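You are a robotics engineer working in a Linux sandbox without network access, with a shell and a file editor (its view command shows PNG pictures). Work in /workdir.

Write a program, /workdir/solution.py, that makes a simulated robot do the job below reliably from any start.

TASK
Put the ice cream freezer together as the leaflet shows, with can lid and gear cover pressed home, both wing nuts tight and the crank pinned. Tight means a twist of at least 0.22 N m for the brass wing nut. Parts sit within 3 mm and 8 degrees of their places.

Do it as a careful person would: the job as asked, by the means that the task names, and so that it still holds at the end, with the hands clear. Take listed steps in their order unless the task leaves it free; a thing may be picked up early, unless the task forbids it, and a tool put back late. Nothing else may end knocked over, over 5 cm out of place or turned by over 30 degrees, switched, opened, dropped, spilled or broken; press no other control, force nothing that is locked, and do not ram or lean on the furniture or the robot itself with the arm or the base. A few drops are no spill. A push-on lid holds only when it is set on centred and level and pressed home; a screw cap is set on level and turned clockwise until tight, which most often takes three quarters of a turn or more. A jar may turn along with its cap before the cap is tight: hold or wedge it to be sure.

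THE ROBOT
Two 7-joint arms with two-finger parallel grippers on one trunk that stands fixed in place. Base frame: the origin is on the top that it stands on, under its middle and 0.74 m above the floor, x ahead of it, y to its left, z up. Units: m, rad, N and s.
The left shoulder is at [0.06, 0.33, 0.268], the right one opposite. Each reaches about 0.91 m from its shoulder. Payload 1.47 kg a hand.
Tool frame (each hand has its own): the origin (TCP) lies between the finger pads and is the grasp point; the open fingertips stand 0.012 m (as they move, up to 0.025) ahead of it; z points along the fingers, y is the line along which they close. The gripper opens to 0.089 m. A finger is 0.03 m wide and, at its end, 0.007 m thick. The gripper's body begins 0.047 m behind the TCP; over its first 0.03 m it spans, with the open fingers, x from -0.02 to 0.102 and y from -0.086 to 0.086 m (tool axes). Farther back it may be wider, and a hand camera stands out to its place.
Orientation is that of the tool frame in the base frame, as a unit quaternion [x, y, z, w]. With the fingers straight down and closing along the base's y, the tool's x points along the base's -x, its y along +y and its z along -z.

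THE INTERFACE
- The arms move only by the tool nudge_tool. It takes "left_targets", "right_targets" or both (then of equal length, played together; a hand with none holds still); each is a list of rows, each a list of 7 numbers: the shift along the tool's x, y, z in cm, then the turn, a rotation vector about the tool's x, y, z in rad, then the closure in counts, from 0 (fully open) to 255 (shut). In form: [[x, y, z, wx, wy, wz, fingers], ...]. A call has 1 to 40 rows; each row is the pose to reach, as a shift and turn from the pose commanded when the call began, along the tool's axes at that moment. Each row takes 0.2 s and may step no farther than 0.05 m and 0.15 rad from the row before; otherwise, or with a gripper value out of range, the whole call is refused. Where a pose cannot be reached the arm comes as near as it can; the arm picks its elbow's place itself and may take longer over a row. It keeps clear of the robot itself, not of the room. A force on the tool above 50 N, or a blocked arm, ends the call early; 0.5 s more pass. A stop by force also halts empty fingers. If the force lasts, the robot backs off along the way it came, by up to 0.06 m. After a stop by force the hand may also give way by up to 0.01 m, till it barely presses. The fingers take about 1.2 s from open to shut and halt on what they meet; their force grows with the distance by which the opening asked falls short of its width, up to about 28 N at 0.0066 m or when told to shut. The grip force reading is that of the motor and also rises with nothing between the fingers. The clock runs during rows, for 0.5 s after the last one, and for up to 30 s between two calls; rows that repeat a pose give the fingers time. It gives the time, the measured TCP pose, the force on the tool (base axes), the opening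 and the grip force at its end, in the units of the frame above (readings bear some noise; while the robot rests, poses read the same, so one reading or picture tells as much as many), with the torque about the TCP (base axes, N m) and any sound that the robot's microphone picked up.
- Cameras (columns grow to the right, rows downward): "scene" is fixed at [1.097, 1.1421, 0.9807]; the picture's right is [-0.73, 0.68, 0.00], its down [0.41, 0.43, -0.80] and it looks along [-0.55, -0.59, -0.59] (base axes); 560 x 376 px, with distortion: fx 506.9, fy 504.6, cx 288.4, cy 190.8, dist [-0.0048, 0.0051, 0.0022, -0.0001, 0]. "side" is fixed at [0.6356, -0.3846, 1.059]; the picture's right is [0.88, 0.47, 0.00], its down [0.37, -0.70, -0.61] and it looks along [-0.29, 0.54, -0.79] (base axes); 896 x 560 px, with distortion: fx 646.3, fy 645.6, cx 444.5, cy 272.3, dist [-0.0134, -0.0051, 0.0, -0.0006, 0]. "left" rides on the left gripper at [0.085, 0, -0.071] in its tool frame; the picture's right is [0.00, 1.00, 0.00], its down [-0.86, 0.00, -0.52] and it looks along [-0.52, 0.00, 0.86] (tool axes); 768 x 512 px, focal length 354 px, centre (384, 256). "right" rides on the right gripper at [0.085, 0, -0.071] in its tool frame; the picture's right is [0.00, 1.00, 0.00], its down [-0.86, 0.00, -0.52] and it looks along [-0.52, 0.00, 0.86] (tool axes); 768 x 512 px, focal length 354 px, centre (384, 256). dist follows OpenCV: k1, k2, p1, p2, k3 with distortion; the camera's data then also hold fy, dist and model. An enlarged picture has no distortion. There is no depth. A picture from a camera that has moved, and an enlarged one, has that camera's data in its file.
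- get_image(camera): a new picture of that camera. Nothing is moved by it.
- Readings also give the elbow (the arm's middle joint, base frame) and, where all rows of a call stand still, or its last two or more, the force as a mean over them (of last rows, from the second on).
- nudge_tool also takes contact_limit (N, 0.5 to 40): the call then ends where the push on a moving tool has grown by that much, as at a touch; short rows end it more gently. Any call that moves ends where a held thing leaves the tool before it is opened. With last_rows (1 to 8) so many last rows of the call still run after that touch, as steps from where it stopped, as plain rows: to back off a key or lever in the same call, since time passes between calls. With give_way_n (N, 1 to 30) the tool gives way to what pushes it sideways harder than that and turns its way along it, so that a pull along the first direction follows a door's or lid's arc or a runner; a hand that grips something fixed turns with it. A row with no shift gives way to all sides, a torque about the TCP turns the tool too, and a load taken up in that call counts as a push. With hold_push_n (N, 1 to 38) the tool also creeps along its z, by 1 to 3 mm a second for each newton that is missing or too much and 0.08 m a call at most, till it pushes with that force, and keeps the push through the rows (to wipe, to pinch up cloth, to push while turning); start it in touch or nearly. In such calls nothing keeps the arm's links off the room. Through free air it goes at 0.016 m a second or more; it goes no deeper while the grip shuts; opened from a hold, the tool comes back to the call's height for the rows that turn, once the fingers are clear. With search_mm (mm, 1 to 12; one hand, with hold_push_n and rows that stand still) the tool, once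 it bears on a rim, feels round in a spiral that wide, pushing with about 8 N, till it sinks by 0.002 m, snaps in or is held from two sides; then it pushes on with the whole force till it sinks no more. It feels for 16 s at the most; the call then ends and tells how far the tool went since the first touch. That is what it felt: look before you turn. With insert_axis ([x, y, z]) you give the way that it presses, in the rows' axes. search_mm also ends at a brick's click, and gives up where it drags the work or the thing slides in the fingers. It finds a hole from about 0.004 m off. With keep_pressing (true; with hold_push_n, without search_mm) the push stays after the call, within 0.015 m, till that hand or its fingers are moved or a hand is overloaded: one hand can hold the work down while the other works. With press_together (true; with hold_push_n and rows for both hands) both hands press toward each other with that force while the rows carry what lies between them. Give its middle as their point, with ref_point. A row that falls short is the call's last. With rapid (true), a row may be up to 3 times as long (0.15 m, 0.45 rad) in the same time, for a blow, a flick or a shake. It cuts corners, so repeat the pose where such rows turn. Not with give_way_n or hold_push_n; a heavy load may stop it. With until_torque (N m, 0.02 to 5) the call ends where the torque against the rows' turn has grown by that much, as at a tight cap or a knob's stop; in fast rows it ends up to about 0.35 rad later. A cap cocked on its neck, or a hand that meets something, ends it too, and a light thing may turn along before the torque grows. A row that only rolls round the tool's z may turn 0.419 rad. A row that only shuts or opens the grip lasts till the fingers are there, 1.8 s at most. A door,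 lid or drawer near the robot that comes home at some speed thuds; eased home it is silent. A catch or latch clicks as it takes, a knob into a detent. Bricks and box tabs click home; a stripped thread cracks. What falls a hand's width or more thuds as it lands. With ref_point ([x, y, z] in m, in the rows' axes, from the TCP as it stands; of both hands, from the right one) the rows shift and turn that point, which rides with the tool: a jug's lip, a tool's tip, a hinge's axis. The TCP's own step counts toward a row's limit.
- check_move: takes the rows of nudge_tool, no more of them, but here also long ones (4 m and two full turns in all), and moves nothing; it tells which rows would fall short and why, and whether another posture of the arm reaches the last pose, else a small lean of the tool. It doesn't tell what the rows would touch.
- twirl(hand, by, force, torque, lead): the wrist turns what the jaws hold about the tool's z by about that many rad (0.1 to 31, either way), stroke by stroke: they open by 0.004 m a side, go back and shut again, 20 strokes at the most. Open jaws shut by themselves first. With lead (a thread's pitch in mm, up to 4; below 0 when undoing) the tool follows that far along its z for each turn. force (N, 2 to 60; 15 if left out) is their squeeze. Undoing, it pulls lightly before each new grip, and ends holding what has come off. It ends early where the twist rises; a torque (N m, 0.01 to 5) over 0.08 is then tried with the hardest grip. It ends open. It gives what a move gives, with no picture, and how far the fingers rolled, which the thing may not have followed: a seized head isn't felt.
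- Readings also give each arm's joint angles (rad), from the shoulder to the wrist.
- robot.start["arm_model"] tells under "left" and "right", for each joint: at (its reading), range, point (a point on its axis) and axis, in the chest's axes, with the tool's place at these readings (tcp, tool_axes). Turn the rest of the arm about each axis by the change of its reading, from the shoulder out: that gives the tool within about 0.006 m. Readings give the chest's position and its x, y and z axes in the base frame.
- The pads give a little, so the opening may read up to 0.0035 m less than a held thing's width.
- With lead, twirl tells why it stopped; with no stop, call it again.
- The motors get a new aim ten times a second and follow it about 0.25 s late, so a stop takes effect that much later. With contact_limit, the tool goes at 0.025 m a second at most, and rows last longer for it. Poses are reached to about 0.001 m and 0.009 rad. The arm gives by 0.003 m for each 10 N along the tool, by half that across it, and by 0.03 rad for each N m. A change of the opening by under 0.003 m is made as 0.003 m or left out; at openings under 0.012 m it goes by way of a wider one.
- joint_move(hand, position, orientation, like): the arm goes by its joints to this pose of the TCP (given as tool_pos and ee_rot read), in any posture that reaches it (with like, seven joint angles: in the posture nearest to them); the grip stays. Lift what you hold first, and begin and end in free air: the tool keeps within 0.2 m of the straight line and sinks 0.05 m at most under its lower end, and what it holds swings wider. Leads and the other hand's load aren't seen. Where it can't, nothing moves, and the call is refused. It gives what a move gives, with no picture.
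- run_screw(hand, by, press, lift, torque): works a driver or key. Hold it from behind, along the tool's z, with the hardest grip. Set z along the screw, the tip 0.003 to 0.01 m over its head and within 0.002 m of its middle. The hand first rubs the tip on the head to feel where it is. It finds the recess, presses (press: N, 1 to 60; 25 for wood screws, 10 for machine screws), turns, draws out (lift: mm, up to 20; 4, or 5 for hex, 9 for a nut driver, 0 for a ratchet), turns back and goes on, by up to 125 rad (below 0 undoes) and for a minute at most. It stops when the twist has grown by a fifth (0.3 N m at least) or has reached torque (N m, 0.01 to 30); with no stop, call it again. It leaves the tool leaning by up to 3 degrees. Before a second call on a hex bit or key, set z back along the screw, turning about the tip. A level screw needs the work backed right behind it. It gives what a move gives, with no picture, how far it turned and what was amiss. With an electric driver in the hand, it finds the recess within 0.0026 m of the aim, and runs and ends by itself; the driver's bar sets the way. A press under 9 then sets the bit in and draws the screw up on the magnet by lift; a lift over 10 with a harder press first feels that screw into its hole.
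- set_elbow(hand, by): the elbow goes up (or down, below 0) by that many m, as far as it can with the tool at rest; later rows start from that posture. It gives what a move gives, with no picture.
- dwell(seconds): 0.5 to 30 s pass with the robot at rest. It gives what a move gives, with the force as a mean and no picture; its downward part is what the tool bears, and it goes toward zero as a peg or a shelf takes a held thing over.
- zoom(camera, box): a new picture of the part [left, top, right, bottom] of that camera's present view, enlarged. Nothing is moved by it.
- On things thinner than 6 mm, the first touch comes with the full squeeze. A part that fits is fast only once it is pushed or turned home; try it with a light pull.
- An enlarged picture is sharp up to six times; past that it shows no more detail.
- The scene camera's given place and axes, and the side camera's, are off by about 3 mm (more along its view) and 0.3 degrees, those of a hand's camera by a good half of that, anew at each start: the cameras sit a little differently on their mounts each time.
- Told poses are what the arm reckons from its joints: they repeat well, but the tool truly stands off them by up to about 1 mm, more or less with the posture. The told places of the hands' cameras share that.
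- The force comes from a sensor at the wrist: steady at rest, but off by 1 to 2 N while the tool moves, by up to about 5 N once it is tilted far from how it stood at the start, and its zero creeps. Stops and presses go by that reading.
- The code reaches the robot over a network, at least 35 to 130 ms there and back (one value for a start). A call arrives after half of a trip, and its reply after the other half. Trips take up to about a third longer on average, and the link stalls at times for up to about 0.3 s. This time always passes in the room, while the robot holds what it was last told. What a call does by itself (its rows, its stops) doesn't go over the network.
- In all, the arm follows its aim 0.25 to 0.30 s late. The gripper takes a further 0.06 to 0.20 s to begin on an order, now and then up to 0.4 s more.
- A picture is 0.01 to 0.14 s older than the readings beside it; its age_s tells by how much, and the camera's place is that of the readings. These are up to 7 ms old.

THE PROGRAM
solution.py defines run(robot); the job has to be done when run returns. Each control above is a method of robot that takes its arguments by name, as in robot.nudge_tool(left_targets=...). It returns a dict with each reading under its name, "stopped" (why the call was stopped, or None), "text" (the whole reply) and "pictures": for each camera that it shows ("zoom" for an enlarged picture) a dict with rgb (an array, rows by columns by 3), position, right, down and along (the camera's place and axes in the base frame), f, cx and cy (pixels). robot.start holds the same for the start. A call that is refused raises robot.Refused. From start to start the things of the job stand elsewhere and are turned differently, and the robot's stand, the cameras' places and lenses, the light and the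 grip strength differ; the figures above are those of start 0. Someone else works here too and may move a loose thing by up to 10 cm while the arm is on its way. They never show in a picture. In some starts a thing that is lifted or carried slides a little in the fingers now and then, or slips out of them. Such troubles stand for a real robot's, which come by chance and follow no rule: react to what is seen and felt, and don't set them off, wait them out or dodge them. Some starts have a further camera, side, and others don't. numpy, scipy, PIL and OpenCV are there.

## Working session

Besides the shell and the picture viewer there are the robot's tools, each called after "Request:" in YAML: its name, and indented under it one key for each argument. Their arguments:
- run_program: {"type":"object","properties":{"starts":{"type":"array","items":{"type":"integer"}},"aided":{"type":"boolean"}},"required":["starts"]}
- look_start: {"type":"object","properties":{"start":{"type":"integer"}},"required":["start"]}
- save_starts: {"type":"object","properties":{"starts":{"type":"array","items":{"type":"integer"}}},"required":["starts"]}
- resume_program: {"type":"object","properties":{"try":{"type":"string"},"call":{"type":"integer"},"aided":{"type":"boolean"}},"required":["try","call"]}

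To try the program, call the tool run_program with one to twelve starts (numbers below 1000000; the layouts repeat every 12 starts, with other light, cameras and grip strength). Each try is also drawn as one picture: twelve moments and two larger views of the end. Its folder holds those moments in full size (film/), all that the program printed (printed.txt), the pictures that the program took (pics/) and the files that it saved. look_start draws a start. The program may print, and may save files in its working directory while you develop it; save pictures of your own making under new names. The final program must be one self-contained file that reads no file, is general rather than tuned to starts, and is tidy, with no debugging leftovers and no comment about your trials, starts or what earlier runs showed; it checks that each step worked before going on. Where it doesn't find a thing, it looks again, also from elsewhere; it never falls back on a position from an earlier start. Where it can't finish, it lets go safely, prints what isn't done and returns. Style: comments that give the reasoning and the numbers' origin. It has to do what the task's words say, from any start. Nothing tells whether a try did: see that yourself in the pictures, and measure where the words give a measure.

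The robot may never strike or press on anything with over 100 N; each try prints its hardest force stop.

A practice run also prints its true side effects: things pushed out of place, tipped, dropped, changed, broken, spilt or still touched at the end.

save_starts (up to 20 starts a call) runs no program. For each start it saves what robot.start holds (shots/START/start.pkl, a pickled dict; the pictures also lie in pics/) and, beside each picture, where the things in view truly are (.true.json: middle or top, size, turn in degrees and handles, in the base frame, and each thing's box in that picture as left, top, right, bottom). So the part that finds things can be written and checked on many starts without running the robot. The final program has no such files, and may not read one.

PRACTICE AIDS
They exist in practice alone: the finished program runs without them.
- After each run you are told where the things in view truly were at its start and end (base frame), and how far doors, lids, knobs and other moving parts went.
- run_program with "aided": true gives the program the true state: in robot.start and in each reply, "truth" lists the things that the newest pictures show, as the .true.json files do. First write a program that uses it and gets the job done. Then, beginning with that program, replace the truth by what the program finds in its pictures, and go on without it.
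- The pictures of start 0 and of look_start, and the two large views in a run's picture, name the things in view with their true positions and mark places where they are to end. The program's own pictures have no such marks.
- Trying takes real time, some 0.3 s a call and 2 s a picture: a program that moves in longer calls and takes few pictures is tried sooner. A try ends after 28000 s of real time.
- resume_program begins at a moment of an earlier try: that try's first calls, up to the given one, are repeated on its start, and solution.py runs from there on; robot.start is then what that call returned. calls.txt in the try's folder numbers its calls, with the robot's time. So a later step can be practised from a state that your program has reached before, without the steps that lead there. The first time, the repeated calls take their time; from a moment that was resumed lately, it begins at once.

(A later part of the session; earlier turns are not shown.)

```bash
cd /workdir && cat lg.sh sum.sh && ./sum.sh 039 | head -120
```

```text
#!/bin/bash
# lg.sh run_start from-regex [exclude] [lines] [width]
grep -v " travel \|JOINTS" /workdir/runs/$1/log.txt | sed -n "/$2/,\$p" | grep -vE "${3:-^$}" | sed -E 's/ the force on the tool changed by as much as was asked.*/ contact/; s/stopped in row ([0-9]+) \([a-z]+ hand\)/stop\1/; s/ M \[([^]]*) +([-0-9.]+) *\]/ Mz \2/; s/\{.contact_limit.: ([0-9.]+)\}/cl\1/; s/ +/ /g; s/\[ /[/g; s/ \]/]/g' | head -${4:-60} | cut -c1-${5:-170}
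#!/bin/bash
for d in /workdir/runs/$1*; do echo "=== $d"; grep -E "${2:-RESULT|SHORT|PLAN|PRINT|JOINTS|REFUSED|heard|left the tool}" $d/log.txt | sed -E 's/F \[.*\] w=/w=/' | cut -c1-${3:-170}; tail -n 1 $d/log.txt | cut -c1-120; done
=== /workdir/runs/039_start67
   JOINTS [ 0.497  0.021 -0.237  1.658  0.031  1.349  0.222] asked [0.216 0.023 0.044 1.651 0.024 1.356 0.225]
PLAN can cost 1.8 right grip 1 stop False 4.8s
SHORT can -0.166 lean [0. 0. 0.]
RESULT can in tub [-0.3 -0.4 24.2] [ -0.3   0.1 -30.1] t=157 wall 401 cpu 66 mem 327
PLAN dasher cost 2.8 right grip 2 stop False 4.5s
SHORT dasher -0.4822 lean [0. 0. 0.]
RESULT dasher in can [0.1 0.3 3.4] [  0.1  -0.  120. ] t=232 wall 493 cpu 73 mem 327
PLAN lid cost 4.0 left grip 0 stop False 1.8s
SHORT lid 1.311 lean [-0.2 -0.5  0. ]
149 t=295.0 press l [273.9 222.2 207.2] w=28.0 {'hold_push_n': 38} heard: snap
RESULT lid in can [  1.   -0.1 146.4] [ 0.  -0.2 30.2] t=302 wall 582 cpu 80 mem 330
PLAN frame cost 10.8 left grip 1 stop False 0.9s
SHORT frame 0.8988 lean [ 1.  -0.2  0. ]
RESULT frame in tub [  0.1  -0.6 200.8] [-0.3  0.3  0. ] t=374 wall 658 cpu 86 mem 354
PLAN nut 1 cost 13.0 left grip 19 stop [447. 210.   0.] 6.2s
PLAN nut 1 cost 7.0 right grip 0 stop False 1.7s
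SHORT nut 1 7.458 lean [0. 0. 0.]
RESULT nut 1 in tub [-106.3    0.1  209.5] [  -0.2   -0.  -112.9] t=646 wall 1009 cpu 102 mem 354
PLAN nut 2 cost 10.1 right grip 19 stop [280.   0.   0.] 11.8s
   JOINTS [ 1.093 -0.019  0.161  2.215 -0.508  1.152  2.145] asked [ 1.287 -0.015 -0.032  2.21  -0.512  1.158  2.147]
   JOINTS [ 1.136 -0.042  0.218  2.3   -0.695  1.223  2.241] asked [ 1.376 -0.039 -0.017  2.299 -0.705  1.232  2.255]
   JOINTS [ 1.134  0.     0.222  2.307 -0.724  1.197  2.288] asked [ 1.375 -0.002 -0.02   2.308 -0.723  1.195  2.287]
PLAN nut 2 cost 5.1 left grip 0 stop False 1.7s
   JOINTS [ 1.857 -0.037 -0.871  2.487 -0.054  0.681 -1.023] asked [ 2.019 -0.051 -1.037  2.487 -0.069  0.682 -1.012]
   JOINTS [ 1.857 -0.035 -0.873  2.484 -0.044  0.682 -1.028] asked [ 2.019 -0.051 -1.037  2.487 -0.069  0.682 -1.012]
   JOINTS [ 1.854  0.044 -0.935  2.471  0.148  0.675 -1.038] asked [ 1.716  0.032 -0.797  2.476  0.125  0.669 -1.015]
SHORT nut 2 6.839 lean [0. 0. 0.]
RESULT nut 2 in tub [106.7  -0.3 209.2] [  0.    0.3 155.7] t=955 wall 1435 cpu 132 mem 354
PLAN gear cost 4.3 left grip 0 stop False 1.6s
SHORT gear 0.1126 lean [ 0.1 -0.4  0. ]
RESULT gear in frame [ 0.9 -0.  10.4] [   0.2    0.3 -119.8] t=1019 wall 1512 cpu 139 mem 464
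PLAN cover cost 2.0 left grip 0 stop False 1.4s
SHORT cover 1.166 lean [0. 0. 0.]
628 t=1078.1 press l [273.1 222.1 271.9] w=17.2 {'hold_push_n': 38} heard: snap
RESULT cover in frame [-0.  -0.1 26.4] [   0.    -0.  -119.8] t=1085 wall 1593 cpu 146 mem 464
PLAN crank cost 11.7 left grip 13 stop [381. 457.  10.] 4.3s
PLAN crank cost 5.7 left grip 1 stop False 0.4s
   JOINTS [-0.251 -0.07  -0.274  2.126  0.147  1.386  0.475] asked [-0.419 -0.064 -0.111  2.12   0.156  1.392  0.464]
   JOINTS [-0.508 -0.068 -0.229  2.417  0.349  1.342 -0.674] asked [-0.672 -0.063 -0.068  2.414  0.357  1.35  -0.687]
   JOINTS [-0.761 -0.175 -0.134  2.429  0.429  1.595 -1.363] asked [-0.863 -0.173 -0.036  2.43   0.439  1.6   -1.375]
   JOINTS [-1.091 -0.276 -0.063  2.557  0.553  1.866 -2.669] asked [-1.197 -0.275  0.038  2.554  0.562  1.878 -2.692]
SHORT crank -0.6574 lean [0. 0. 0.]
RESULT crank in frame [  1.  108.2  18.8] [-0.1  0.1 -0.1] t=1198 wall 1744 cpu 158 mem 464
PLAN pin cost 3.8 left grip 4 stop False 6.5s
SHORT pin 0.6752 lean [0. 0. 0.]
RESULT pin in frame [  0.2 126.7   5. ] [-0.1  0.2  0.2] t=1250 wall 1802 cpu 167 mem 464
PRINT the freezer is put together
750 t=1254.2 travel l [286.6 759.7 374.5] F [ 0.3  0.7 -0.2] M [-0.08  0.04 -0.01] w=18.0  
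=== /workdir/runs/039_start68
   JOINTS [ 0.939  0.086 -0.974  1.456  0.63   2.133 -2.206] asked [ 0.783  0.064 -0.796  1.463  0.616  2.116 -2.187]
   JOINTS [ 0.941  0.084 -0.974  1.456  0.63   2.133 -2.206] asked [ 0.783  0.064 -0.796  1.463  0.616  2.116 -2.187]
PLAN can cost 1.7 right grip 1 stop False 4.9s
   JOINTS [0.956 0.019 0.119 1.304 0.045 1.447 0.539] asked [ 1.135  0.023 -0.063  1.297  0.049  1.453  0.539]
   JOINTS [0.944 0.042 0.122 1.192 0.117 1.405 0.572] asked [ 1.15   0.046 -0.094  1.187  0.13   1.409  0.568]
   JOINTS [0.951 0.072 0.129 1.185 0.094 1.428 0.574] asked [ 1.149  0.071 -0.086  1.185  0.119  1.431  0.561]
SHORT can 0.9672 lean [0. 0. 0.]
RESULT can in tub [-0.2  0.6 25.2] [  0.1   0.  -30.1] t=177 wall 441 cpu 76 mem 348
PLAN dasher cost 2.6 right grip 2 stop False 4.3s
   JOINTS [ 0.899 -0.002  0.293  1.696 -0.635  1.306 -1.738] asked [ 1.104 -0.001  0.089  1.696 -0.636  1.307 -1.738]
SHORT dasher -0.02632 lean [0. 0. 0.]
RESULT dasher in can [-0. -0.  4.] [ -0.2  -0.  119.1] t=252 wall 526 cpu 83 mem 348
PLAN lid cost 5.9 left grip 0 stop False 2.0s
SHORT lid 1.266 lean [ 0.2 -0.6  0. ]
161 t=325.4 press l [268.8 207.1 207.3] w=27.5 {'hold_push_n': 38} heard: snap
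RESULT lid in can [  0.3  -0.4 146. ] [ 0.1  0.  89.7] t=332 wall 627 cpu 92 mem 348
PLAN frame cost 12.5 left grip 1 stop False 6.4s
   JOINTS [ 0.229 -1.246 -0.901  2.934 -0.857  1.401 -1.435] asked [ 0.243 -1.375 -1.023  2.988 -1.002  1.456 -1.504]
PRINT the left arm was stopped on its way: stopped (left hand): the arm was blocked (upper arm on something outside); the commanded pose is now the measured one; trying a
PLAN frame cost 14.3 left grip 0 stop False 5.7s
   JOINTS [ 0.279 -1.203 -0.948  2.929 -0.902  1.365 -0.271] asked [ 0.242 -1.376 -1.023  2.988 -1.002  1.457  1.637]
PRINT the left arm was stopped on its way: stopped (left hand): the arm was blocked (forearm on something outside); the commanded pose is now the measured one; trying aga
PLAN frame cost 19.7 left grip 6 stop False 6.6s
   JOINTS [ 0.527 -0.7   -0.173  2.354 -0.134  1.482  0.581] asked [ 0.415 -0.691 -0.098  2.356 -0.083  1.476  0.521]
   JOINTS [ 0.55  -0.672 -0.089  2.281 -0.045  1.538  0.62 ] asked [ 0.42  -0.671 -0.002  2.285  0.007  1.534  0.555]
SHORT frame 0.2148 lean [-0.1 -1.1  0. ]
RESULT frame in tub [  0.3  -0.2 200.2] [ 0.3  0.  -0.1] t=414 wall 747 cpu 114 mem 348
PLAN nut 1 cost 11.0 left grip 3 stop [419. 443.   0.] 4.5s
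PLAN nut 1 cost 9.9 left grip 0 stop False 1.4s
SHORT nut 1 7.623 lean [0. 0. 0.]
RESULT nut 1 in tub [-107.3    2.2  209.5] [ 0.1 -0.2 16. ] t=660 wall 1078 cpu 128 mem 348
PLAN nut 2 cost 8.1 right grip 3 stop [460. 150.   0.] 5.9s
PLAN nut 2 cost 4.5 right grip 0 stop False 1.8s
SHORT nut 2 8.487 lean [0. 0. 0.]
RESULT nut 2 in tub [106.6  -2.4 210.7] [ -0.    0.3 163.8] t=922 wall 1422 cpu 143 mem 348
PLAN gear cost 3.5 left grip 0 stop False 1.8s
SHORT gear 0.2958 lean [-0.4 -0.8  0. ]
RESULT gear in frame [ 0.2 -0.8 10.6] [ -0.   -0.  -90.1] t=982 wall 1490 cpu 149 mem 348
PLAN cover cost 1.2 left grip 0 stop False 1.7s
SHORT cover 1.627 lean [0. 0. 0.]
587 t=1034.4 press l [267.4 208.8 272.4] w=17.3 {'hold_push_n': 38} heard: snap
RESULT cover in frame [-0.2 -0.  26.6] [   0.2   -0.2 -119.9] t=1042 wall 1568 cpu 155 mem 349
PLAN crank cost 10.7 left grip 13 stop [326. 525.  10.] 4.3s
   JOINTS [-0.154 -0.082 -0.503  2.512  0.019  1.192  0.956] asked [ 0.003 -0.088 -0.659  2.509  0.006  1.195  0.969]
   JOINTS [-0.038 -0.035 -0.33   2.351 -0.195  1.532  1.681] asked [ 0.285 -0.042 -0.652  2.35  -0.204  1.534  1.696]
   JOINTS [ 0.106  0.009 -0.161  2.175 -0.433  1.908  2.491] asked [ 0.592  0.008 -0.644  2.177 -0.434  1.904  2.489]
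PLAN crank cost 5.7 left grip 1 stop False 0.4s
   JOINTS [-0.726 -0.012 -0.003  2.236  0.103  1.248  0.262] asked [-0.984 -0.012  0.252  2.236  0.108  1.247  0.258]
SHORT crank -0.6938 lean [0. 0. 0.]
RESULT crank in frame [ -0.1 108.3  19.2] [-1.9 -0.2 -0.3] t=1138 wall 1696 cpu 163 mem 349
PLAN pin cost 3.5 left grip 4 stop False 6.2s
SHORT pin 1.069 lean [0. 0. 0.]
RESULT pin in frame [ -0.2 126.3   5.4] [-0.4  0.2 30. ] t=1192 wall 1759 cpu 172 mem 349
PRINT the freezer is put together
694 t=1195.5 travel l [310.2 747.1 374.7] F [ 0.4 -0.4  0.8] M [ 0.07  0.06 -0.01] w=18.0  
=== /workdir/runs/039_start70
PLAN can cost 1.8 right grip 1 stop False 5.5s
   JOINTS [ 0.838 -0.087  0.204  1.503  0.206  1.681  0.599] asked [ 0.941 -0.085  0.108  1.501  0.2    1.681  0.599]
   JOINTS [0.853 0.068 0.227 1.368 0.124 1.672 0.599] asked [0.997 0.068 0.072 1.367 0.136 1.676 0.592]
SHORT can 0.6689 lean [0. 0. 0.]
RESULT can in tub [-0.1  0.3 25. ] [  0.   -0.1 -29.9] t=165 wall 388 cpu 68 mem 345
PLAN dasher cost 3.9 left grip 3 stop False 4.4s
SHORT dasher -0.2644 lean [0. 0. 0.]
RESULT dasher in can [3.4 1.9 4.4] [  2.   -0.1 -59.9] t=243 wall 481 cpu 75 mem 345
PLAN lid cost 5.4 left grip 0 stop False 1.6s
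140 t=265.1 travel l [ 230.3 -125.6  120.8] w=0.0  stopped in row 4 (left hand): the held thing left the tool; the commanded pose is now the measured one
PRINT the lid is not where it was; trying again
PLAN lid cost 3.0 left grip 0 stop False 1.7s
   JOINTS [ 1.107 -0.038 -0.093  2.173 -0.028  1.012  0.304] asked [ 0.977 -0.044  0.033  2.178 -0.016  1.008  0.294]
SHORT lid 1.735 lean [ 0.2 -0.2  0. ]
```

```bash
cd /workdir && cat src/d_arm.py src/e_hand.py
```

```text
# ---------------------------------------------------------------------------
# The robot's own body
# ---------------------------------------------------------------------------

OPEN = 0.0888                       # the fingers' widest opening
SHOULDER_GAP = .004                 # how near the shoulder may come to a thing: what their places may be off by
# The hand camera's pose in the tool frame, as the robot's description gives it.
MOUNT = move(.085, 0, -.071) @ turn(-EY * 31.13 * DEG) @ turn(EZ * 90 * DEG)

# The links as chains of balls, sized from pictures of the arm: link, first and
# last middle, radius (mm) and count. They hold for the right arm with all joints
# at zero, from the middle of its foot; the left arm is its mirror image.
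LINKS = [(0, (0, 0, 25), (0, 0, 25), 68, 1), (0, (0, 0, 70), (0, 0, 220), 49, 6),
         (1, (0, 0, 267), (0, 30, 267), 52, 2),
         (2, (0, 75, 264), (0, 75, 360), 49, 4), (2, (0, 97, 262), (0, 97, 360), 47, 4),
         (2, (0, 45, 380), (0, 0, 385), 50, 2), (2, (0, 0, 430), (0, 0, 430), 46, 1),
         (3, (0, 0, 470), (25, 30, 550), 47, 3), (3, (52, 30, 560), (52, 30, 560), 47, 1),
         (4, (52, -60, 560), (-25, -50, 600), 47, 3), (4, (-25, -40, 630), (-25, 0, 740), 47, 3),
         (5, (-25, 0, 770), (-25, 35, 903), 44, 4),
         (6, (-25, -15, 903), (-101, 0, 898), 46, 3), (6, (-101, 0, 940), (-70, 0, 935), 42, 2)]

# The trunk: a mast that leans back from a plate on a round foot (x, y, z, radius).
TRUNK = np.array([(0, 0, 15, 52), *((x, 0, 80, 42) for x in (-90, -45, 0, 45)),
                  *((-25 - .233 * h, 0, 100 + h, 28) for h in range(30, 900, 35))]) * MM


def fingertip(width):
    """How far the fingertips stand ahead of the TCP: they swing on links 0.055 m long."""
    return math.sqrt(.055 ** 2 - (width / 2 - .0089) ** 2) - .030


def hand_balls(width):
    """The hand as balls (x, y, z, radius) in the tool frame."""
    half, tip = width / 2 / MM, fingertip(width) / MM
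    side = [(x, half + 3.5, tip - z, 3.5) for x in (-12.5, -4, 4, 12.5) for z in (3.5, 11, 19, 27, 35)]
    side += [(0, half + 6, tip - z, 7.5) for z in (19, 29, 39)]
    side += [(0, half + 11, tip - 48, 10), (0, half + 22, tip - 59, 11), (0, 44 + .76 * half, -44 - .55 * half, 10)]
    side += [(x, y, -55, 10) for x in (-15, 15) for y in (14, 43)]
    side += [(0, 28, -74, 28), (0, 22, -105, 33), (0, 16, -135, 39), (-52, 13, -88, 8), (-52, 13, -110, 8)]
    middle = [(94, 0, -80, 21), (70, 0, -98, 11), (50, 0, -112, 11), (0, 0, -170, 42)]
    return np.array(side + [(x, -y, z, r) for x, y, z, r in side] + middle) * MM


@functools.cache
def hand_shape(width):
    """What of the hand may hide things from its camera, a little oversized."""
    half, tip = width / 2 / MM, fingertip(width) / MM
    side = [box(-16, 16, half - .5, half + 8.5, tip - 42, tip), box(-10, 10, half, half + 14, tip - 45, tip - 11),
            put(prism([(half, tip - 36), (half + 17, tip - 38), (58 + .76 * half, -40 - .55 * half), (8, -60)],
                      -16, 16)[..., [2, 0, 1]])]
    return Shape(*(('hand', put(faces, by=a)) for faces in side for a in (0, 180)),
                 ('hand', box(-27, 27, -55, 55, -100, -44)))


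class FingerLines:
    """The four straight pieces of each open finger's outline, for checking the camera's mount."""

    def __init__(self):
        lines = np.array([((-14.05, 44.4, -26), (-14.05, 44.4, 6)), ((-12, 44.4, 10.05), (12, 44.4, 10.05)),
                          ((15, 47, 10.3), (15, 50.5, 10.3)), ((15, 52.15, -6), (15, 52.15, 8))]) * MM
        self.ends = np.concatenate([lines, lines * (1, -1, 1)])
        self.sides = np.tile([EX, -EX], (len(self.ends), 1, 1))
        self.sharp = np.ones(len(self.ends), bool)
        self.faces = np.zeros((0, 3, 3))
        self.middle, self.radius = MOUNT[:3, 3], 0


class Chain:
    """One arm's kinematics, for many postures at once."""

    def __init__(self, start, side):
        model = start['arm_model'][side]
        chest = move(*start['chest position'])
        chest[:3, :3] = np.array(start['chest axes']).T
        points, axes = apply(chest, model['point']), unit(np.array(model['axis']) @ chest[:3, :3].T)
        tool = move(*apply(chest, model['tcp']))
        tool[:3, :3] = Rotation.from_matrix(chest[:3, :3] @ np.array(model['tool_axes']).T).as_matrix()
        for i, angle in enumerate(model['at']):         # turn every joint back to zero
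            back = displaced(np.eye(4), np.r_[0, 0, 0, -angle * axes[i]], points[i])
            points[i + 1:], axes[i + 1:] = apply(back, points[i + 1:]), axes[i + 1:] @ back[:3, :3].T
            tool = back @ tool
        self.points, self.axes, self.tool = points, axes, tool
        self.low, self.high = np.array(model['range']).T
        self.cross = np.cross(np.eye(3), axes[:, None])
        self.mirror = np.sign(axes[0, 2])
        self.foot = points[0] * (1, 1, 0)
        balls = [(k, np.add(a, share * np.subtract(b, a)) * (1, self.mirror, 1) * MM + self.foot, r * MM)
                 for k, a, b, r, n in LINKS for share in np.linspace(0, 1, n)]
        self.link, self.middles, self.radii = (np.array(x) for x in zip(*balls))

    def frames(self, Q):
        """How each of the eight links is moved from the zero posture."""
        step = np.tile(np.eye(4), (len(Q), 7, 1, 1))
        step[..., :3, :3] += (np.sin(Q)[..., None, None] * self.cross
                              + (1 - np.cos(Q))[..., None, None] * (self.cross @ self.cross))
        step[..., :3, 3] = self.points - (step[..., :3, :3] @ self.points[..., None])[..., 0]
        out = np.tile(np.eye(4), (len(Q), 8, 1, 1))
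        for i in range(7):
            out[:, i + 1] = out[:, i] @ step[:, i]
        return out

    def pose(self, q):
        return self.frames(q[None])[0, 7] @ self.tool

    def balls(self, Q):
        """The middles of the links' balls, and the tool's poses."""
        F = self.frames(Q)
        links = F[:, self.link]
        return np.einsum('nkij,kj->nki', links[..., :3, :3], self.middles) + links[..., :3, 3], F[:, 7] @ self.tool

    def solve(self, T, Q, rounds):
        """Postures near Q that reach T, by the least joint motion as the robot does it, and which ones do."""
        for k in range(rounds + 1):
            F = self.frames(Q)
            tool = F[:, 7] @ self.tool
            spin = Rotation.from_matrix(T[:3, :3] @ tool[:, :3, :3].transpose(0, 2, 1)).as_rotvec()
            miss = np.c_[T[:3, 3] - tool[:, :3, 3], .2 * spin]
            size = norm(miss)
            if k == rounds or size.max() < 5e-5:
                return Q, size < 3e-4
            axes = np.einsum('nkij,kj->nki', F[:, :7, :3, :3], self.axes)
            points = np.einsum('nkij,kj->nki', F[:, :7, :3, :3], self.points) + F[:, :7, :3, 3]
            J = np.concatenate([np.cross(axes, tool[:, None, :3, 3] - points), .2 * axes], 2)
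            damping = (1e-5 + .002 * size + .05 * size ** 2)[:, None, None] * np.eye(6)
            step = (J @ np.linalg.solve(J.transpose(0, 2, 1) @ J + damping, miss[..., None]))[..., 0]
            step *= np.minimum(1, .5 / (np.abs(step).max(1, keepdims=True) + 1e-9))
            Q = np.clip(Q + step, self.low + .06, self.high - .06)

    def seeds(self, T):
        """Elbow-up postures that point roughly at T, with the shoulder and wrist turned in several ways."""
        toward = self.mirror * heading(T[:3, 3] - .2 * T[:3, 2] - self.foot)
        Q = np.array([(toward + swing, lean, -twist * swing, 1.8, roll, bend, 0)
                      for swing in (-1.5, -1.1, -.7, -.35, 0, .35, .7, 1.1, 1.5)
                      for lean, twist, roll, bend in ((-.25, .8, 0, 1.5), (.5, 1.3, 0, 1.5), (-.25, .8, 1.3, 1.3),
                                                      (-.25, .8, -1.3, 1.3), (-.25, .8, 0, 0))])
        Q = np.clip(Q, self.low + .1, self.high - .1)
        have = (self.frames(Q)[:, 7] @ self.tool)[:, :3, :3].transpose(0, 2, 1) @ T[:3, :3]
        roll = np.arctan2(have[:, 1, 0] - have[:, 0, 1], have[:, 0, 0] + have[:, 1, 1])
        Q[:, 6] = roll * np.sign(self.axes[6] @ self.tool[:3, 2])
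        other = Q[np.abs(Q[:, 6]) > 2.2]
        other[:, 6] -= 2 * math.pi * np.sign(other[:, 6])
        return np.clip(np.concatenate([Q, other]), self.low + .1, self.high - .1)


class Room:
    """What one arm has to keep clear of: things, the wall, the trunk and the other arm in a given posture."""

    def __init__(self, arm, things, other_joints):
        self.chain, self.wall = arm.chain, arm.job.wall
        self.tree = cKDTree(np.concatenate([apply(T, shape.cloud()[0]) for shape, T in things] + [[-9 * EZ]]),
                            balanced_tree=False)
        other = arm.other.chain
        middles, tool = other.balls(other_joints[None])
        far = hand_balls(OPEN)
        far = far[far[:, 3] > .007]
        self.bodies = np.r_[TRUNK, np.c_[middles[0], other.radii], np.c_[apply(tool[0], far[:, :3]), far[:, 3] + .015]]
        self.hand = far
        # The shoulder's bulge cannot dodge a thing, so the first joint cannot pass the angles at which it meets one.
        angles, bulge = np.arange(self.chain.low[0], self.chain.high[0], .04), self.chain.link == 2
        middles = self.chain.balls(np.outer(angles, np.eye(7)[0]))[0][:, bulge]
        self.barred = angles[self._near(middles, self.chain.radii[bulge]).min(1) < SHOULDER_GAP]

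    def holding(self, width, shape=None, hold=None):
        """The same room for the hand at an opening, and with a shape at the pose hold in it."""
        room = copy.copy(self)
        room.hand = hand_balls(width)
        if shape is not None:
            points = shape.cloud()[0]
            points = points[np.unique(np.round(points / (shape.radius / 7)), axis=0, return_index=True)[1]]
            room.hand = np.r_[room.hand, np.c_[apply(hold, points), np.zeros(len(points))]]
        return room

    @staticmethod
    def height(balls, tool):
        """How high the lowest of the balls is over the table, with the tool at a pose."""
        return (apply(tool, balls[:, :3])[:, 2] - balls[:, 3]).min()

    def _near(self, middles, radii):
        return self.tree.query(middles, distance_upper_bound=radii.max() + .04)[0] - radii

    def hand_gap(self, tools, table=0.0):
        """The least distance from the hand and its load to the things and to the height table."""
        tools, radii = np.asarray(tools), self.hand[:, 3]
        middles = self.hand[:, :3] @ tools[:, :3, :3].transpose(0, 2, 1) + tools[:, None, :3, 3]
        gaps = np.minimum(self._near(middles, radii), middles[..., 2] - radii - table)
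        return np.minimum(gaps.min(1), .04)

    def arm_gap(self, Q, margin=0.0):
        """The least spare distance of the links from everything, and of the hand from the robot, less a margin."""
        chain = self.chain
        middles, tools = chain.balls(Q)
        link, radii = chain.link, chain.radii
        hand = self.hand[:, :3] @ tools[:, :3, :3].transpose(0, 2, 1) + tools[:, None, :3, 3]

        def apart(a, ra, b, rb):
            square = (a ** 2).sum(-1)[..., None] + (b ** 2).sum(-1)[..., None, :] - 2 * a @ np.swapaxes(b, -1, -2)
            return (np.sqrt(np.maximum(square, 0)) - ra[:, None] - rb).min((1, 2))

        moving, outer, inner = link >= 2, link >= 5, link <= 2
        # The shoulder link's shape is known best, so it needs the least allowance, and no margin.
        allowance = np.where(link[moving] == 2, SHOULDER_GAP - margin, .012)
        gaps = [(self._near(middles[:, moving], radii[moving]) - allowance).min(1),
                (middles[:, outer, 2] - radii[outer]).min(1) - .02,
                apart(middles[:, moving], radii[moving], self.bodies[:, :3], self.bodies[:, 3]) - .025,
                apart(hand, self.hand[:, 3], self.bodies[:, :3], self.bodies[:, 3]) - .028,
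                apart(middles[:, outer], radii[outer], middles[:, inner], radii[inner]) - .015,
                apart(hand, self.hand[:, 3], middles[:, link <= 4], radii[link <= 4]) - .012]
        # The railing behind the table is 0.39 m high, and its posts are higher.
        beyond = np.concatenate([middles[:, moving], hand], 1)
        size = np.r_[radii[moving], self.hand[:, 3]]
        for normal, offset in self.wall:
            gaps.append((beyond @ normal - offset - size + np.clip(beyond[..., 2] - size - .41, 0, .06)).min(1))
        return np.minimum(np.min(gaps, 0) - margin, .04)

    def postures(self, poses, now, start=None):
        """The best posture from which the tool can go straight through poses: (cost, first, last) or None."""
        chain = self.chain
        # Stretched out, the arm holds the point 0.25 m behind the TCP 0.72 m from its shoulder.
        if any(norm(apply(T, -.25 * EZ) - chain.points[1]) > .72 for T in poses):
            return None
        Q = np.r_[chain.seeds(poses[0]), now[None]] if start is None else start[None]
        Q, good = chain.solve(poses[0], Q, 25)
        if (np.abs(now[0] - self.barred) > .04).all():
            good &= ((Q[:, :1] - self.barred) * (now[0] - self.barred) > 0).all(1)
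        Q = Q[good]
        Q = Q[np.unique(np.round(Q / .12).astype(int), axis=0, return_index=True)[1]]
        first, cost = Q, np.zeros(len(Q))
        for T in poses[:1] + line(poses, .05, .4):
            if not len(Q):
                return None
            before = Q
            Q, good = chain.solve(T, Q, 6)
            gap = self.arm_gap(Q)
            spare = np.minimum(Q - chain.low, chain.high - Q).min(1)
            good &= (gap > 0) & (spare > .09) & (Q[:, 3] > .3) & (np.abs(Q - before).max(1) < .6)
            # Dear are a tight fit, a joint near its end, and an elbow that is stretched, folded or far to the side.
            here = (3 * np.clip(1 - gap / .03, 0, 1) ** 2 + 4 * np.clip(1 - spare / .45, 0, 1) ** 2
                    + 4 * np.clip(.8 - Q[:, 3], 0, 1) + 15 * np.clip(Q[:, 3] - 2.7, 0, 1)
                    + 2 * np.abs(np.sin(Q[:, 1]) * Q[:, 2]) + .15 * np.abs(Q[:, 4]))
            Q, first, cost = Q[good], first[good], np.maximum(cost, here)[good]
        if not len(Q):
            return None
        # With the upper arm upright the robot cannot tell the first joint's share from the third's.
        cost = cost + .25 * np.abs(first - now).max(1) + .15 * np.abs(first - now).sum(1) + (np.abs(first[:, 1]) < .05)
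        k = cost.argmin()
        return cost[k], first[k], Q[k]

    def route(self, a, b):
        """Postures from a to b with free straight ways between them (two growing trees), or None."""
        chain, rng = self.chain, np.random.default_rng(0)
        ends = np.array([a, b])
        arm_ends, hand_ends = self.arm_gap(ends, .004), self.hand_gap(chain.balls(ends)[1])

        def free(p, q):
            """The share of the way from p to q that is free."""
            share = np.linspace(0, 1, int(np.abs(q - p) @ (.7, .7, .5, .5, .3, .3, .2) / .02) + 2)
            Q = p + share[:, None] * (q - p)
            # Close to its ends a way need not be freer than they are.
            off = norm(Q[:, None] - ends)
            bad = ((self.arm_gap(Q, .004) < np.minimum(0, (arm_ends - .001 + .02 * off).min(1)))
                   | (self.hand_gap(chain.balls(Q)[1]) < np.minimum(.025, (hand_ends - .002 + .04 * off).min(1))))
            return share[max(bad.argmax() - 2, 0)] if bad.any() else 1

        if free(a, b) == 1:
            return [a, b]
        trees = [[[a]], [[b]]]
        for tree in trees:                  # going straight up first is most often the way out
            for _ in range(4):
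                last = tree[-1][-1]
                Q, good = chain.solve(move(z=.06) @ chain.pose(last), last[None], 10)
                if good[0] and free(last, Q[0]) == 1:
                    tree.append(tree[-1] + [Q[0]])

        def grow(tree, goal):
            branch = min(tree, key=lambda way: norm(way[-1] - goal))
            share = free(branch[-1], goal)
            if share > 0:
                tree.append(branch + [branch[-1] + share * (goal - branch[-1])])
            return share

        pairs = sorted(((p, q) for p in trees[0] for q in trees[1]), key=lambda pair: len(pair[0]) + len(pair[1]))
        way = next((p + q[::-1] for p, q in pairs if free(p[-1], q[-1]) == 1), None)
        for k in range(0 if way else 500):
            goal = trees[0][rng.integers(len(trees[0]))][-1], trees[1][rng.integers(len(trees[1]))][-1]
            goal = goal[0] + rng.random(7) * (goal[1] - goal[0]) + rng.normal(size=7) * (.15 + k / 800)
            goal = np.clip(goal, chain.low + .1, chain.high - .1)
            if grow(trees[k % 2], goal) > 0 and grow(trees[1 - k % 2], trees[k % 2][-1][-1]) == 1:
                way = trees[0][-1] + trees[1][-1][-2::-1]
                break
        if way is None:
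            return None
        short = [0]
        while short[-1] < len(way) - 1:
            short.append(next(k for k in range(len(way) - 1, short[-1], -1)
                              if k == short[-1] + 1 or free(way[short[-1]], way[k]) == 1))
        return [way[k] for k in short]


# ---------------------------------------------------------------------------
# Moving and looking
# ---------------------------------------------------------------------------

def counts(width):
    """The closure for an opening, from the gripper's own readings."""
    return float(np.interp(width, (0, .0187, .030, .0439, .0668, OPEN), (255, 201, 169, 128, 64, 0)))


class Arm:
    """One arm with its hand and camera."""

    def __init__(self, job, side):
        self.job, self.side = job, side
        self.chain = Chain(job.robot.start, side)
        self.other = None
        self.aim = self.pose                # the pose last commanded: rows count from it
        self.closure = counts(self.width)
        self.mount = MOUNT
        self.held = None                    # name of the part in the hand
        self.hold = None                    # its pose in the tool frame
        self.grip = None                    # the grip by which it was taken
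        self.source = None                  # where it was taken from
        self.swings = 0                     # how often it has swung in the fingers since
        self.rest = self.joints             # the posture in which it waits for the other arm

    def read(self, name):
        return np.array(self.job.state[f'{self.side}_{name}'])

    @property
    def pose(self):
        T = move(*self.read('tool_pos'))
        T[:3, :3] = Rotation.from_quat(self.read('ee_rot')).as_matrix()
        return T

    @property
    def joints(self):
        return self.read('joint angles')

    @property
    def width(self):
        return min(max(float(self.read('width')), 0), OPEN)

    @property
    def force(self):
        return self.read('wrist_force')

    def room(self, without=(), parked=False):
        """The room for the hand as it is; parked counts on the other arm being parked."""
        things = [(SHAPES[name], T) for name, T in self.job.places.items() if name not in (*without, self.held)]
        room = Room(self, things, self.other.rest if parked else self.other.joints)
        return room.holding(self.width, SHAPES.get(self.held), self.hold)

    def _settle(self, aim):
        """Note what is commanded now: aim, unless the tool has ended clearly elsewhere."""
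        off = inv(aim) @ self.pose
        # The arm gives by 0.3 mm for each N, and by 0.03 rad for each N m.
        near = (norm(off[:3, 3]) < .0025 + .00035 * norm(self.force)
                and norm(rotvec(off)) < .025 + .035 * norm(self.read('ft_torque')))
        self.aim = aim if near else self.pose

    def _check_load(self):
        if self.held and self.width < self.grip.width - .0045:
            name, self.held = self.held, None
            self.job.places[name] = self.pose @ self.hold
            raise Lost(name)

    def play(self, poses, **options):
        """Go through poses, one row each; returns the reply."""
        for first in range(0, len(poses), 40):
            steps = [inv(self.aim) @ T for T in poses[first:first + 40]]
            rows = [[*map(float, T[:3, 3] * 100), *map(float, rotvec(T)), self.closure] for T in steps]
            reply = self.job.call('nudge_tool', **{f'{self.side}_targets': rows}, **options)
            if reply['stopped'] or 'hold_push_n' in options:
                self.aim = self.pose
                break
            self._settle(poses[first:first + 40][-1])
        self._check_load()
        return reply

    def glide(self, *goals, step=.03, spin=.12, **options):
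        """Go straight through the goals, in rows of at most step (m) and spin (rad)."""
        return self.play(line([self.aim, *goals], min(step, .015) if self.held else step, spin), **options)

    def jaws(self, width):
        self.closure = counts(width)
        if self.play([self.aim])['stopped']:    # as when a part settles between the pads
            self.play([self.aim])

    def travel(self, goal):
        """Bring the arm to the posture goal through free air."""
        for attempt in range(8):
            # The robot may settle on a neighbouring posture; asking a third time would not change that.
            if attempt > 1 and norm(self.pose[:3, 3] - self.chain.pose(goal)[:3, 3]) < .005:
                return
            way = self.room().route(self.joints, goal)
            if way is None:
                raise Trouble(f'the {self.side} arm finds no free way')
            if all((self._carry if self.held else self.swing)(a, b) for a, b in zip(way, way[1:])):
                return
        raise Trouble(f'the {self.side} arm does not get where it should')

    def swing(self, a, b):
        """One straight way in joint space, in pieces that the robot takes as they are."""
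        T = self.chain.pose(b)
        path = self.chain.balls(np.linspace(a, b, 9))[1][:, :3, 3]
        bow = norm(path - np.linspace(path[0], path[-1], 9)).max()
        if bow > .1 or path[:, 2].min() < path[[0, -1], 2].min() - .025:
            return self.swing(a, (a + b) / 2) and self.swing((a + b) / 2, b)
        reply = self.job.call('joint_move', hand=self.side, position=T[:3, 3].tolist(), like=b.tolist(),
                              orientation=Rotation.from_matrix(T[:3, :3]).as_quat().tolist())
        self._settle(T)
        self._check_load()
        if reply['stopped']:
            raise Trouble(f'the {self.side} arm was stopped on its way: {reply["stopped"]}')
        return np.abs(self.joints - b).max() < .15

    def _carry(self, a, b):
        """The same way with a load: slowly, by rows. These let the elbow drift, so it is set right now and then."""
        tools = self.chain.balls(np.linspace(a, b, 21))[1]
        pace = max(max(norm(B[:3, 3] - A[:3, 3]) / .018, norm(rotvec(inv(A) @ B)) / .08) for A, B in zip(tools, tools[1:]))
        way = np.linspace(a, b, int(max(20 * pace, np.abs(b - a).max() / .1)) + 2)[1:]
        rows, posture, off = [], self.joints, 0
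        for k, planned in enumerate(way, 1):
            rows.append(self.chain.pose(planned))
            posture = self.chain.solve(rows[-1], posture[None], 6)[0][0]
            if k == len(way) or np.abs(posture - planned - off).max() > .15:
                if self.play(rows)['stopped']:
                    raise Trouble(f'the {self.side} arm was stopped on its way')
                if np.abs(self.joints - planned).max() > .05 and not self.swing(self.joints, planned):
                    if np.abs(self.joints - planned).max() > .35 or self.room().arm_gap(self.joints[None])[0] < .01:
                        return False
                rows, posture, off = [], self.joints, self.joints - planned
        return True

    def picture(self, points=None, rim=.006):
        """A view from the hand camera; given points, one enlarged to show them and a rim round them."""
        if points is None:
            picture = self.job.call('get_image', camera=self.side)['pictures'][self.side]
        else:
            lens = self.job.robot.start['pictures'][self.side]
            size = np.array(lens['rgb'].shape[1::-1])
            p = apply(inv(self.pose @ self.mount), np.atleast_2d(points))
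            depth = np.maximum(p[:, 2:], .03)
            pixels, extra = lens['f'] * p[:, :2] / depth + (lens['cx'], lens['cy']), lens['f'] * rim / depth
            low, high = np.clip((pixels - extra).min(0), 0, size), np.clip((pixels + extra).max(0), 0, size)
            half = size / 2 * np.clip(((high - low) / size).max(), 1 / 6, 1)
            if half[0] > .45 * size[0]:
                return self.picture()
            middle = np.clip((low + high) / 2, half, size - half)
            window = [int(round(x)) for x in (*(middle - half), *(middle + half))]
            picture = self.job.call('zoom', camera=self.side, box=window)['pictures']['zoom']
        return self.view(self.pose, picture)

    def view(self, tool, picture=None):
        """The camera's view with the tool at a pose; without a picture it only tells what would be seen."""
        view = View(picture or self.job.robot.start['pictures'][self.side], tool @ self.mount)
        view.blockers = [(hand_shape(round(self.width, 3)), tool)]
        view.robot = np.r_[TRUNK, self.other.body(), self.body()[:len(self.chain.link)][self.chain.link < 5]]
        return view

    def body(self):
        """The arm and its hand as balls."""
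        hand = hand_balls(self.width)
        return np.r_[np.c_[self.chain.balls(self.joints[None])[0][0], self.chain.radii],
                     np.c_[apply(self.pose, hand[:, :3]), hand[:, 3]]]

    def things(self, tool, without):
        """The shapes and poses of all things but one, with the tool at a pose."""
        places = {**self.job.places, **({self.held: tool @ self.hold} if self.held else {})}
        return [(SHAPES[name], T) for name, T in places.items() if name != without]

    def calibrate(self):
        """Find how the camera truly sits on the hand from the outline of the open fingers."""
        fingers = FingerLines()
        views = [self.picture(apply(self.pose, lines.reshape(-1, 3))) for lines in (fingers.ends[:4], fingers.ends[4:])]
        for view in views:
            view.place(self.mount)
            view.blockers, view.robot = [], view.robot[:0]
        # The mount is off by some 1 mm across the view, 2 mm along it and 2 mrad.
        T, quality = fit(fingers, np.eye(4), views, (.0012, .0012, .0025, .002, .002, .002), axes=MOUNT[:3, :3])
        if quality.mean() > .5:
            self.mount = inv(T) @ self.mount
        return quality.mean() > .5
```

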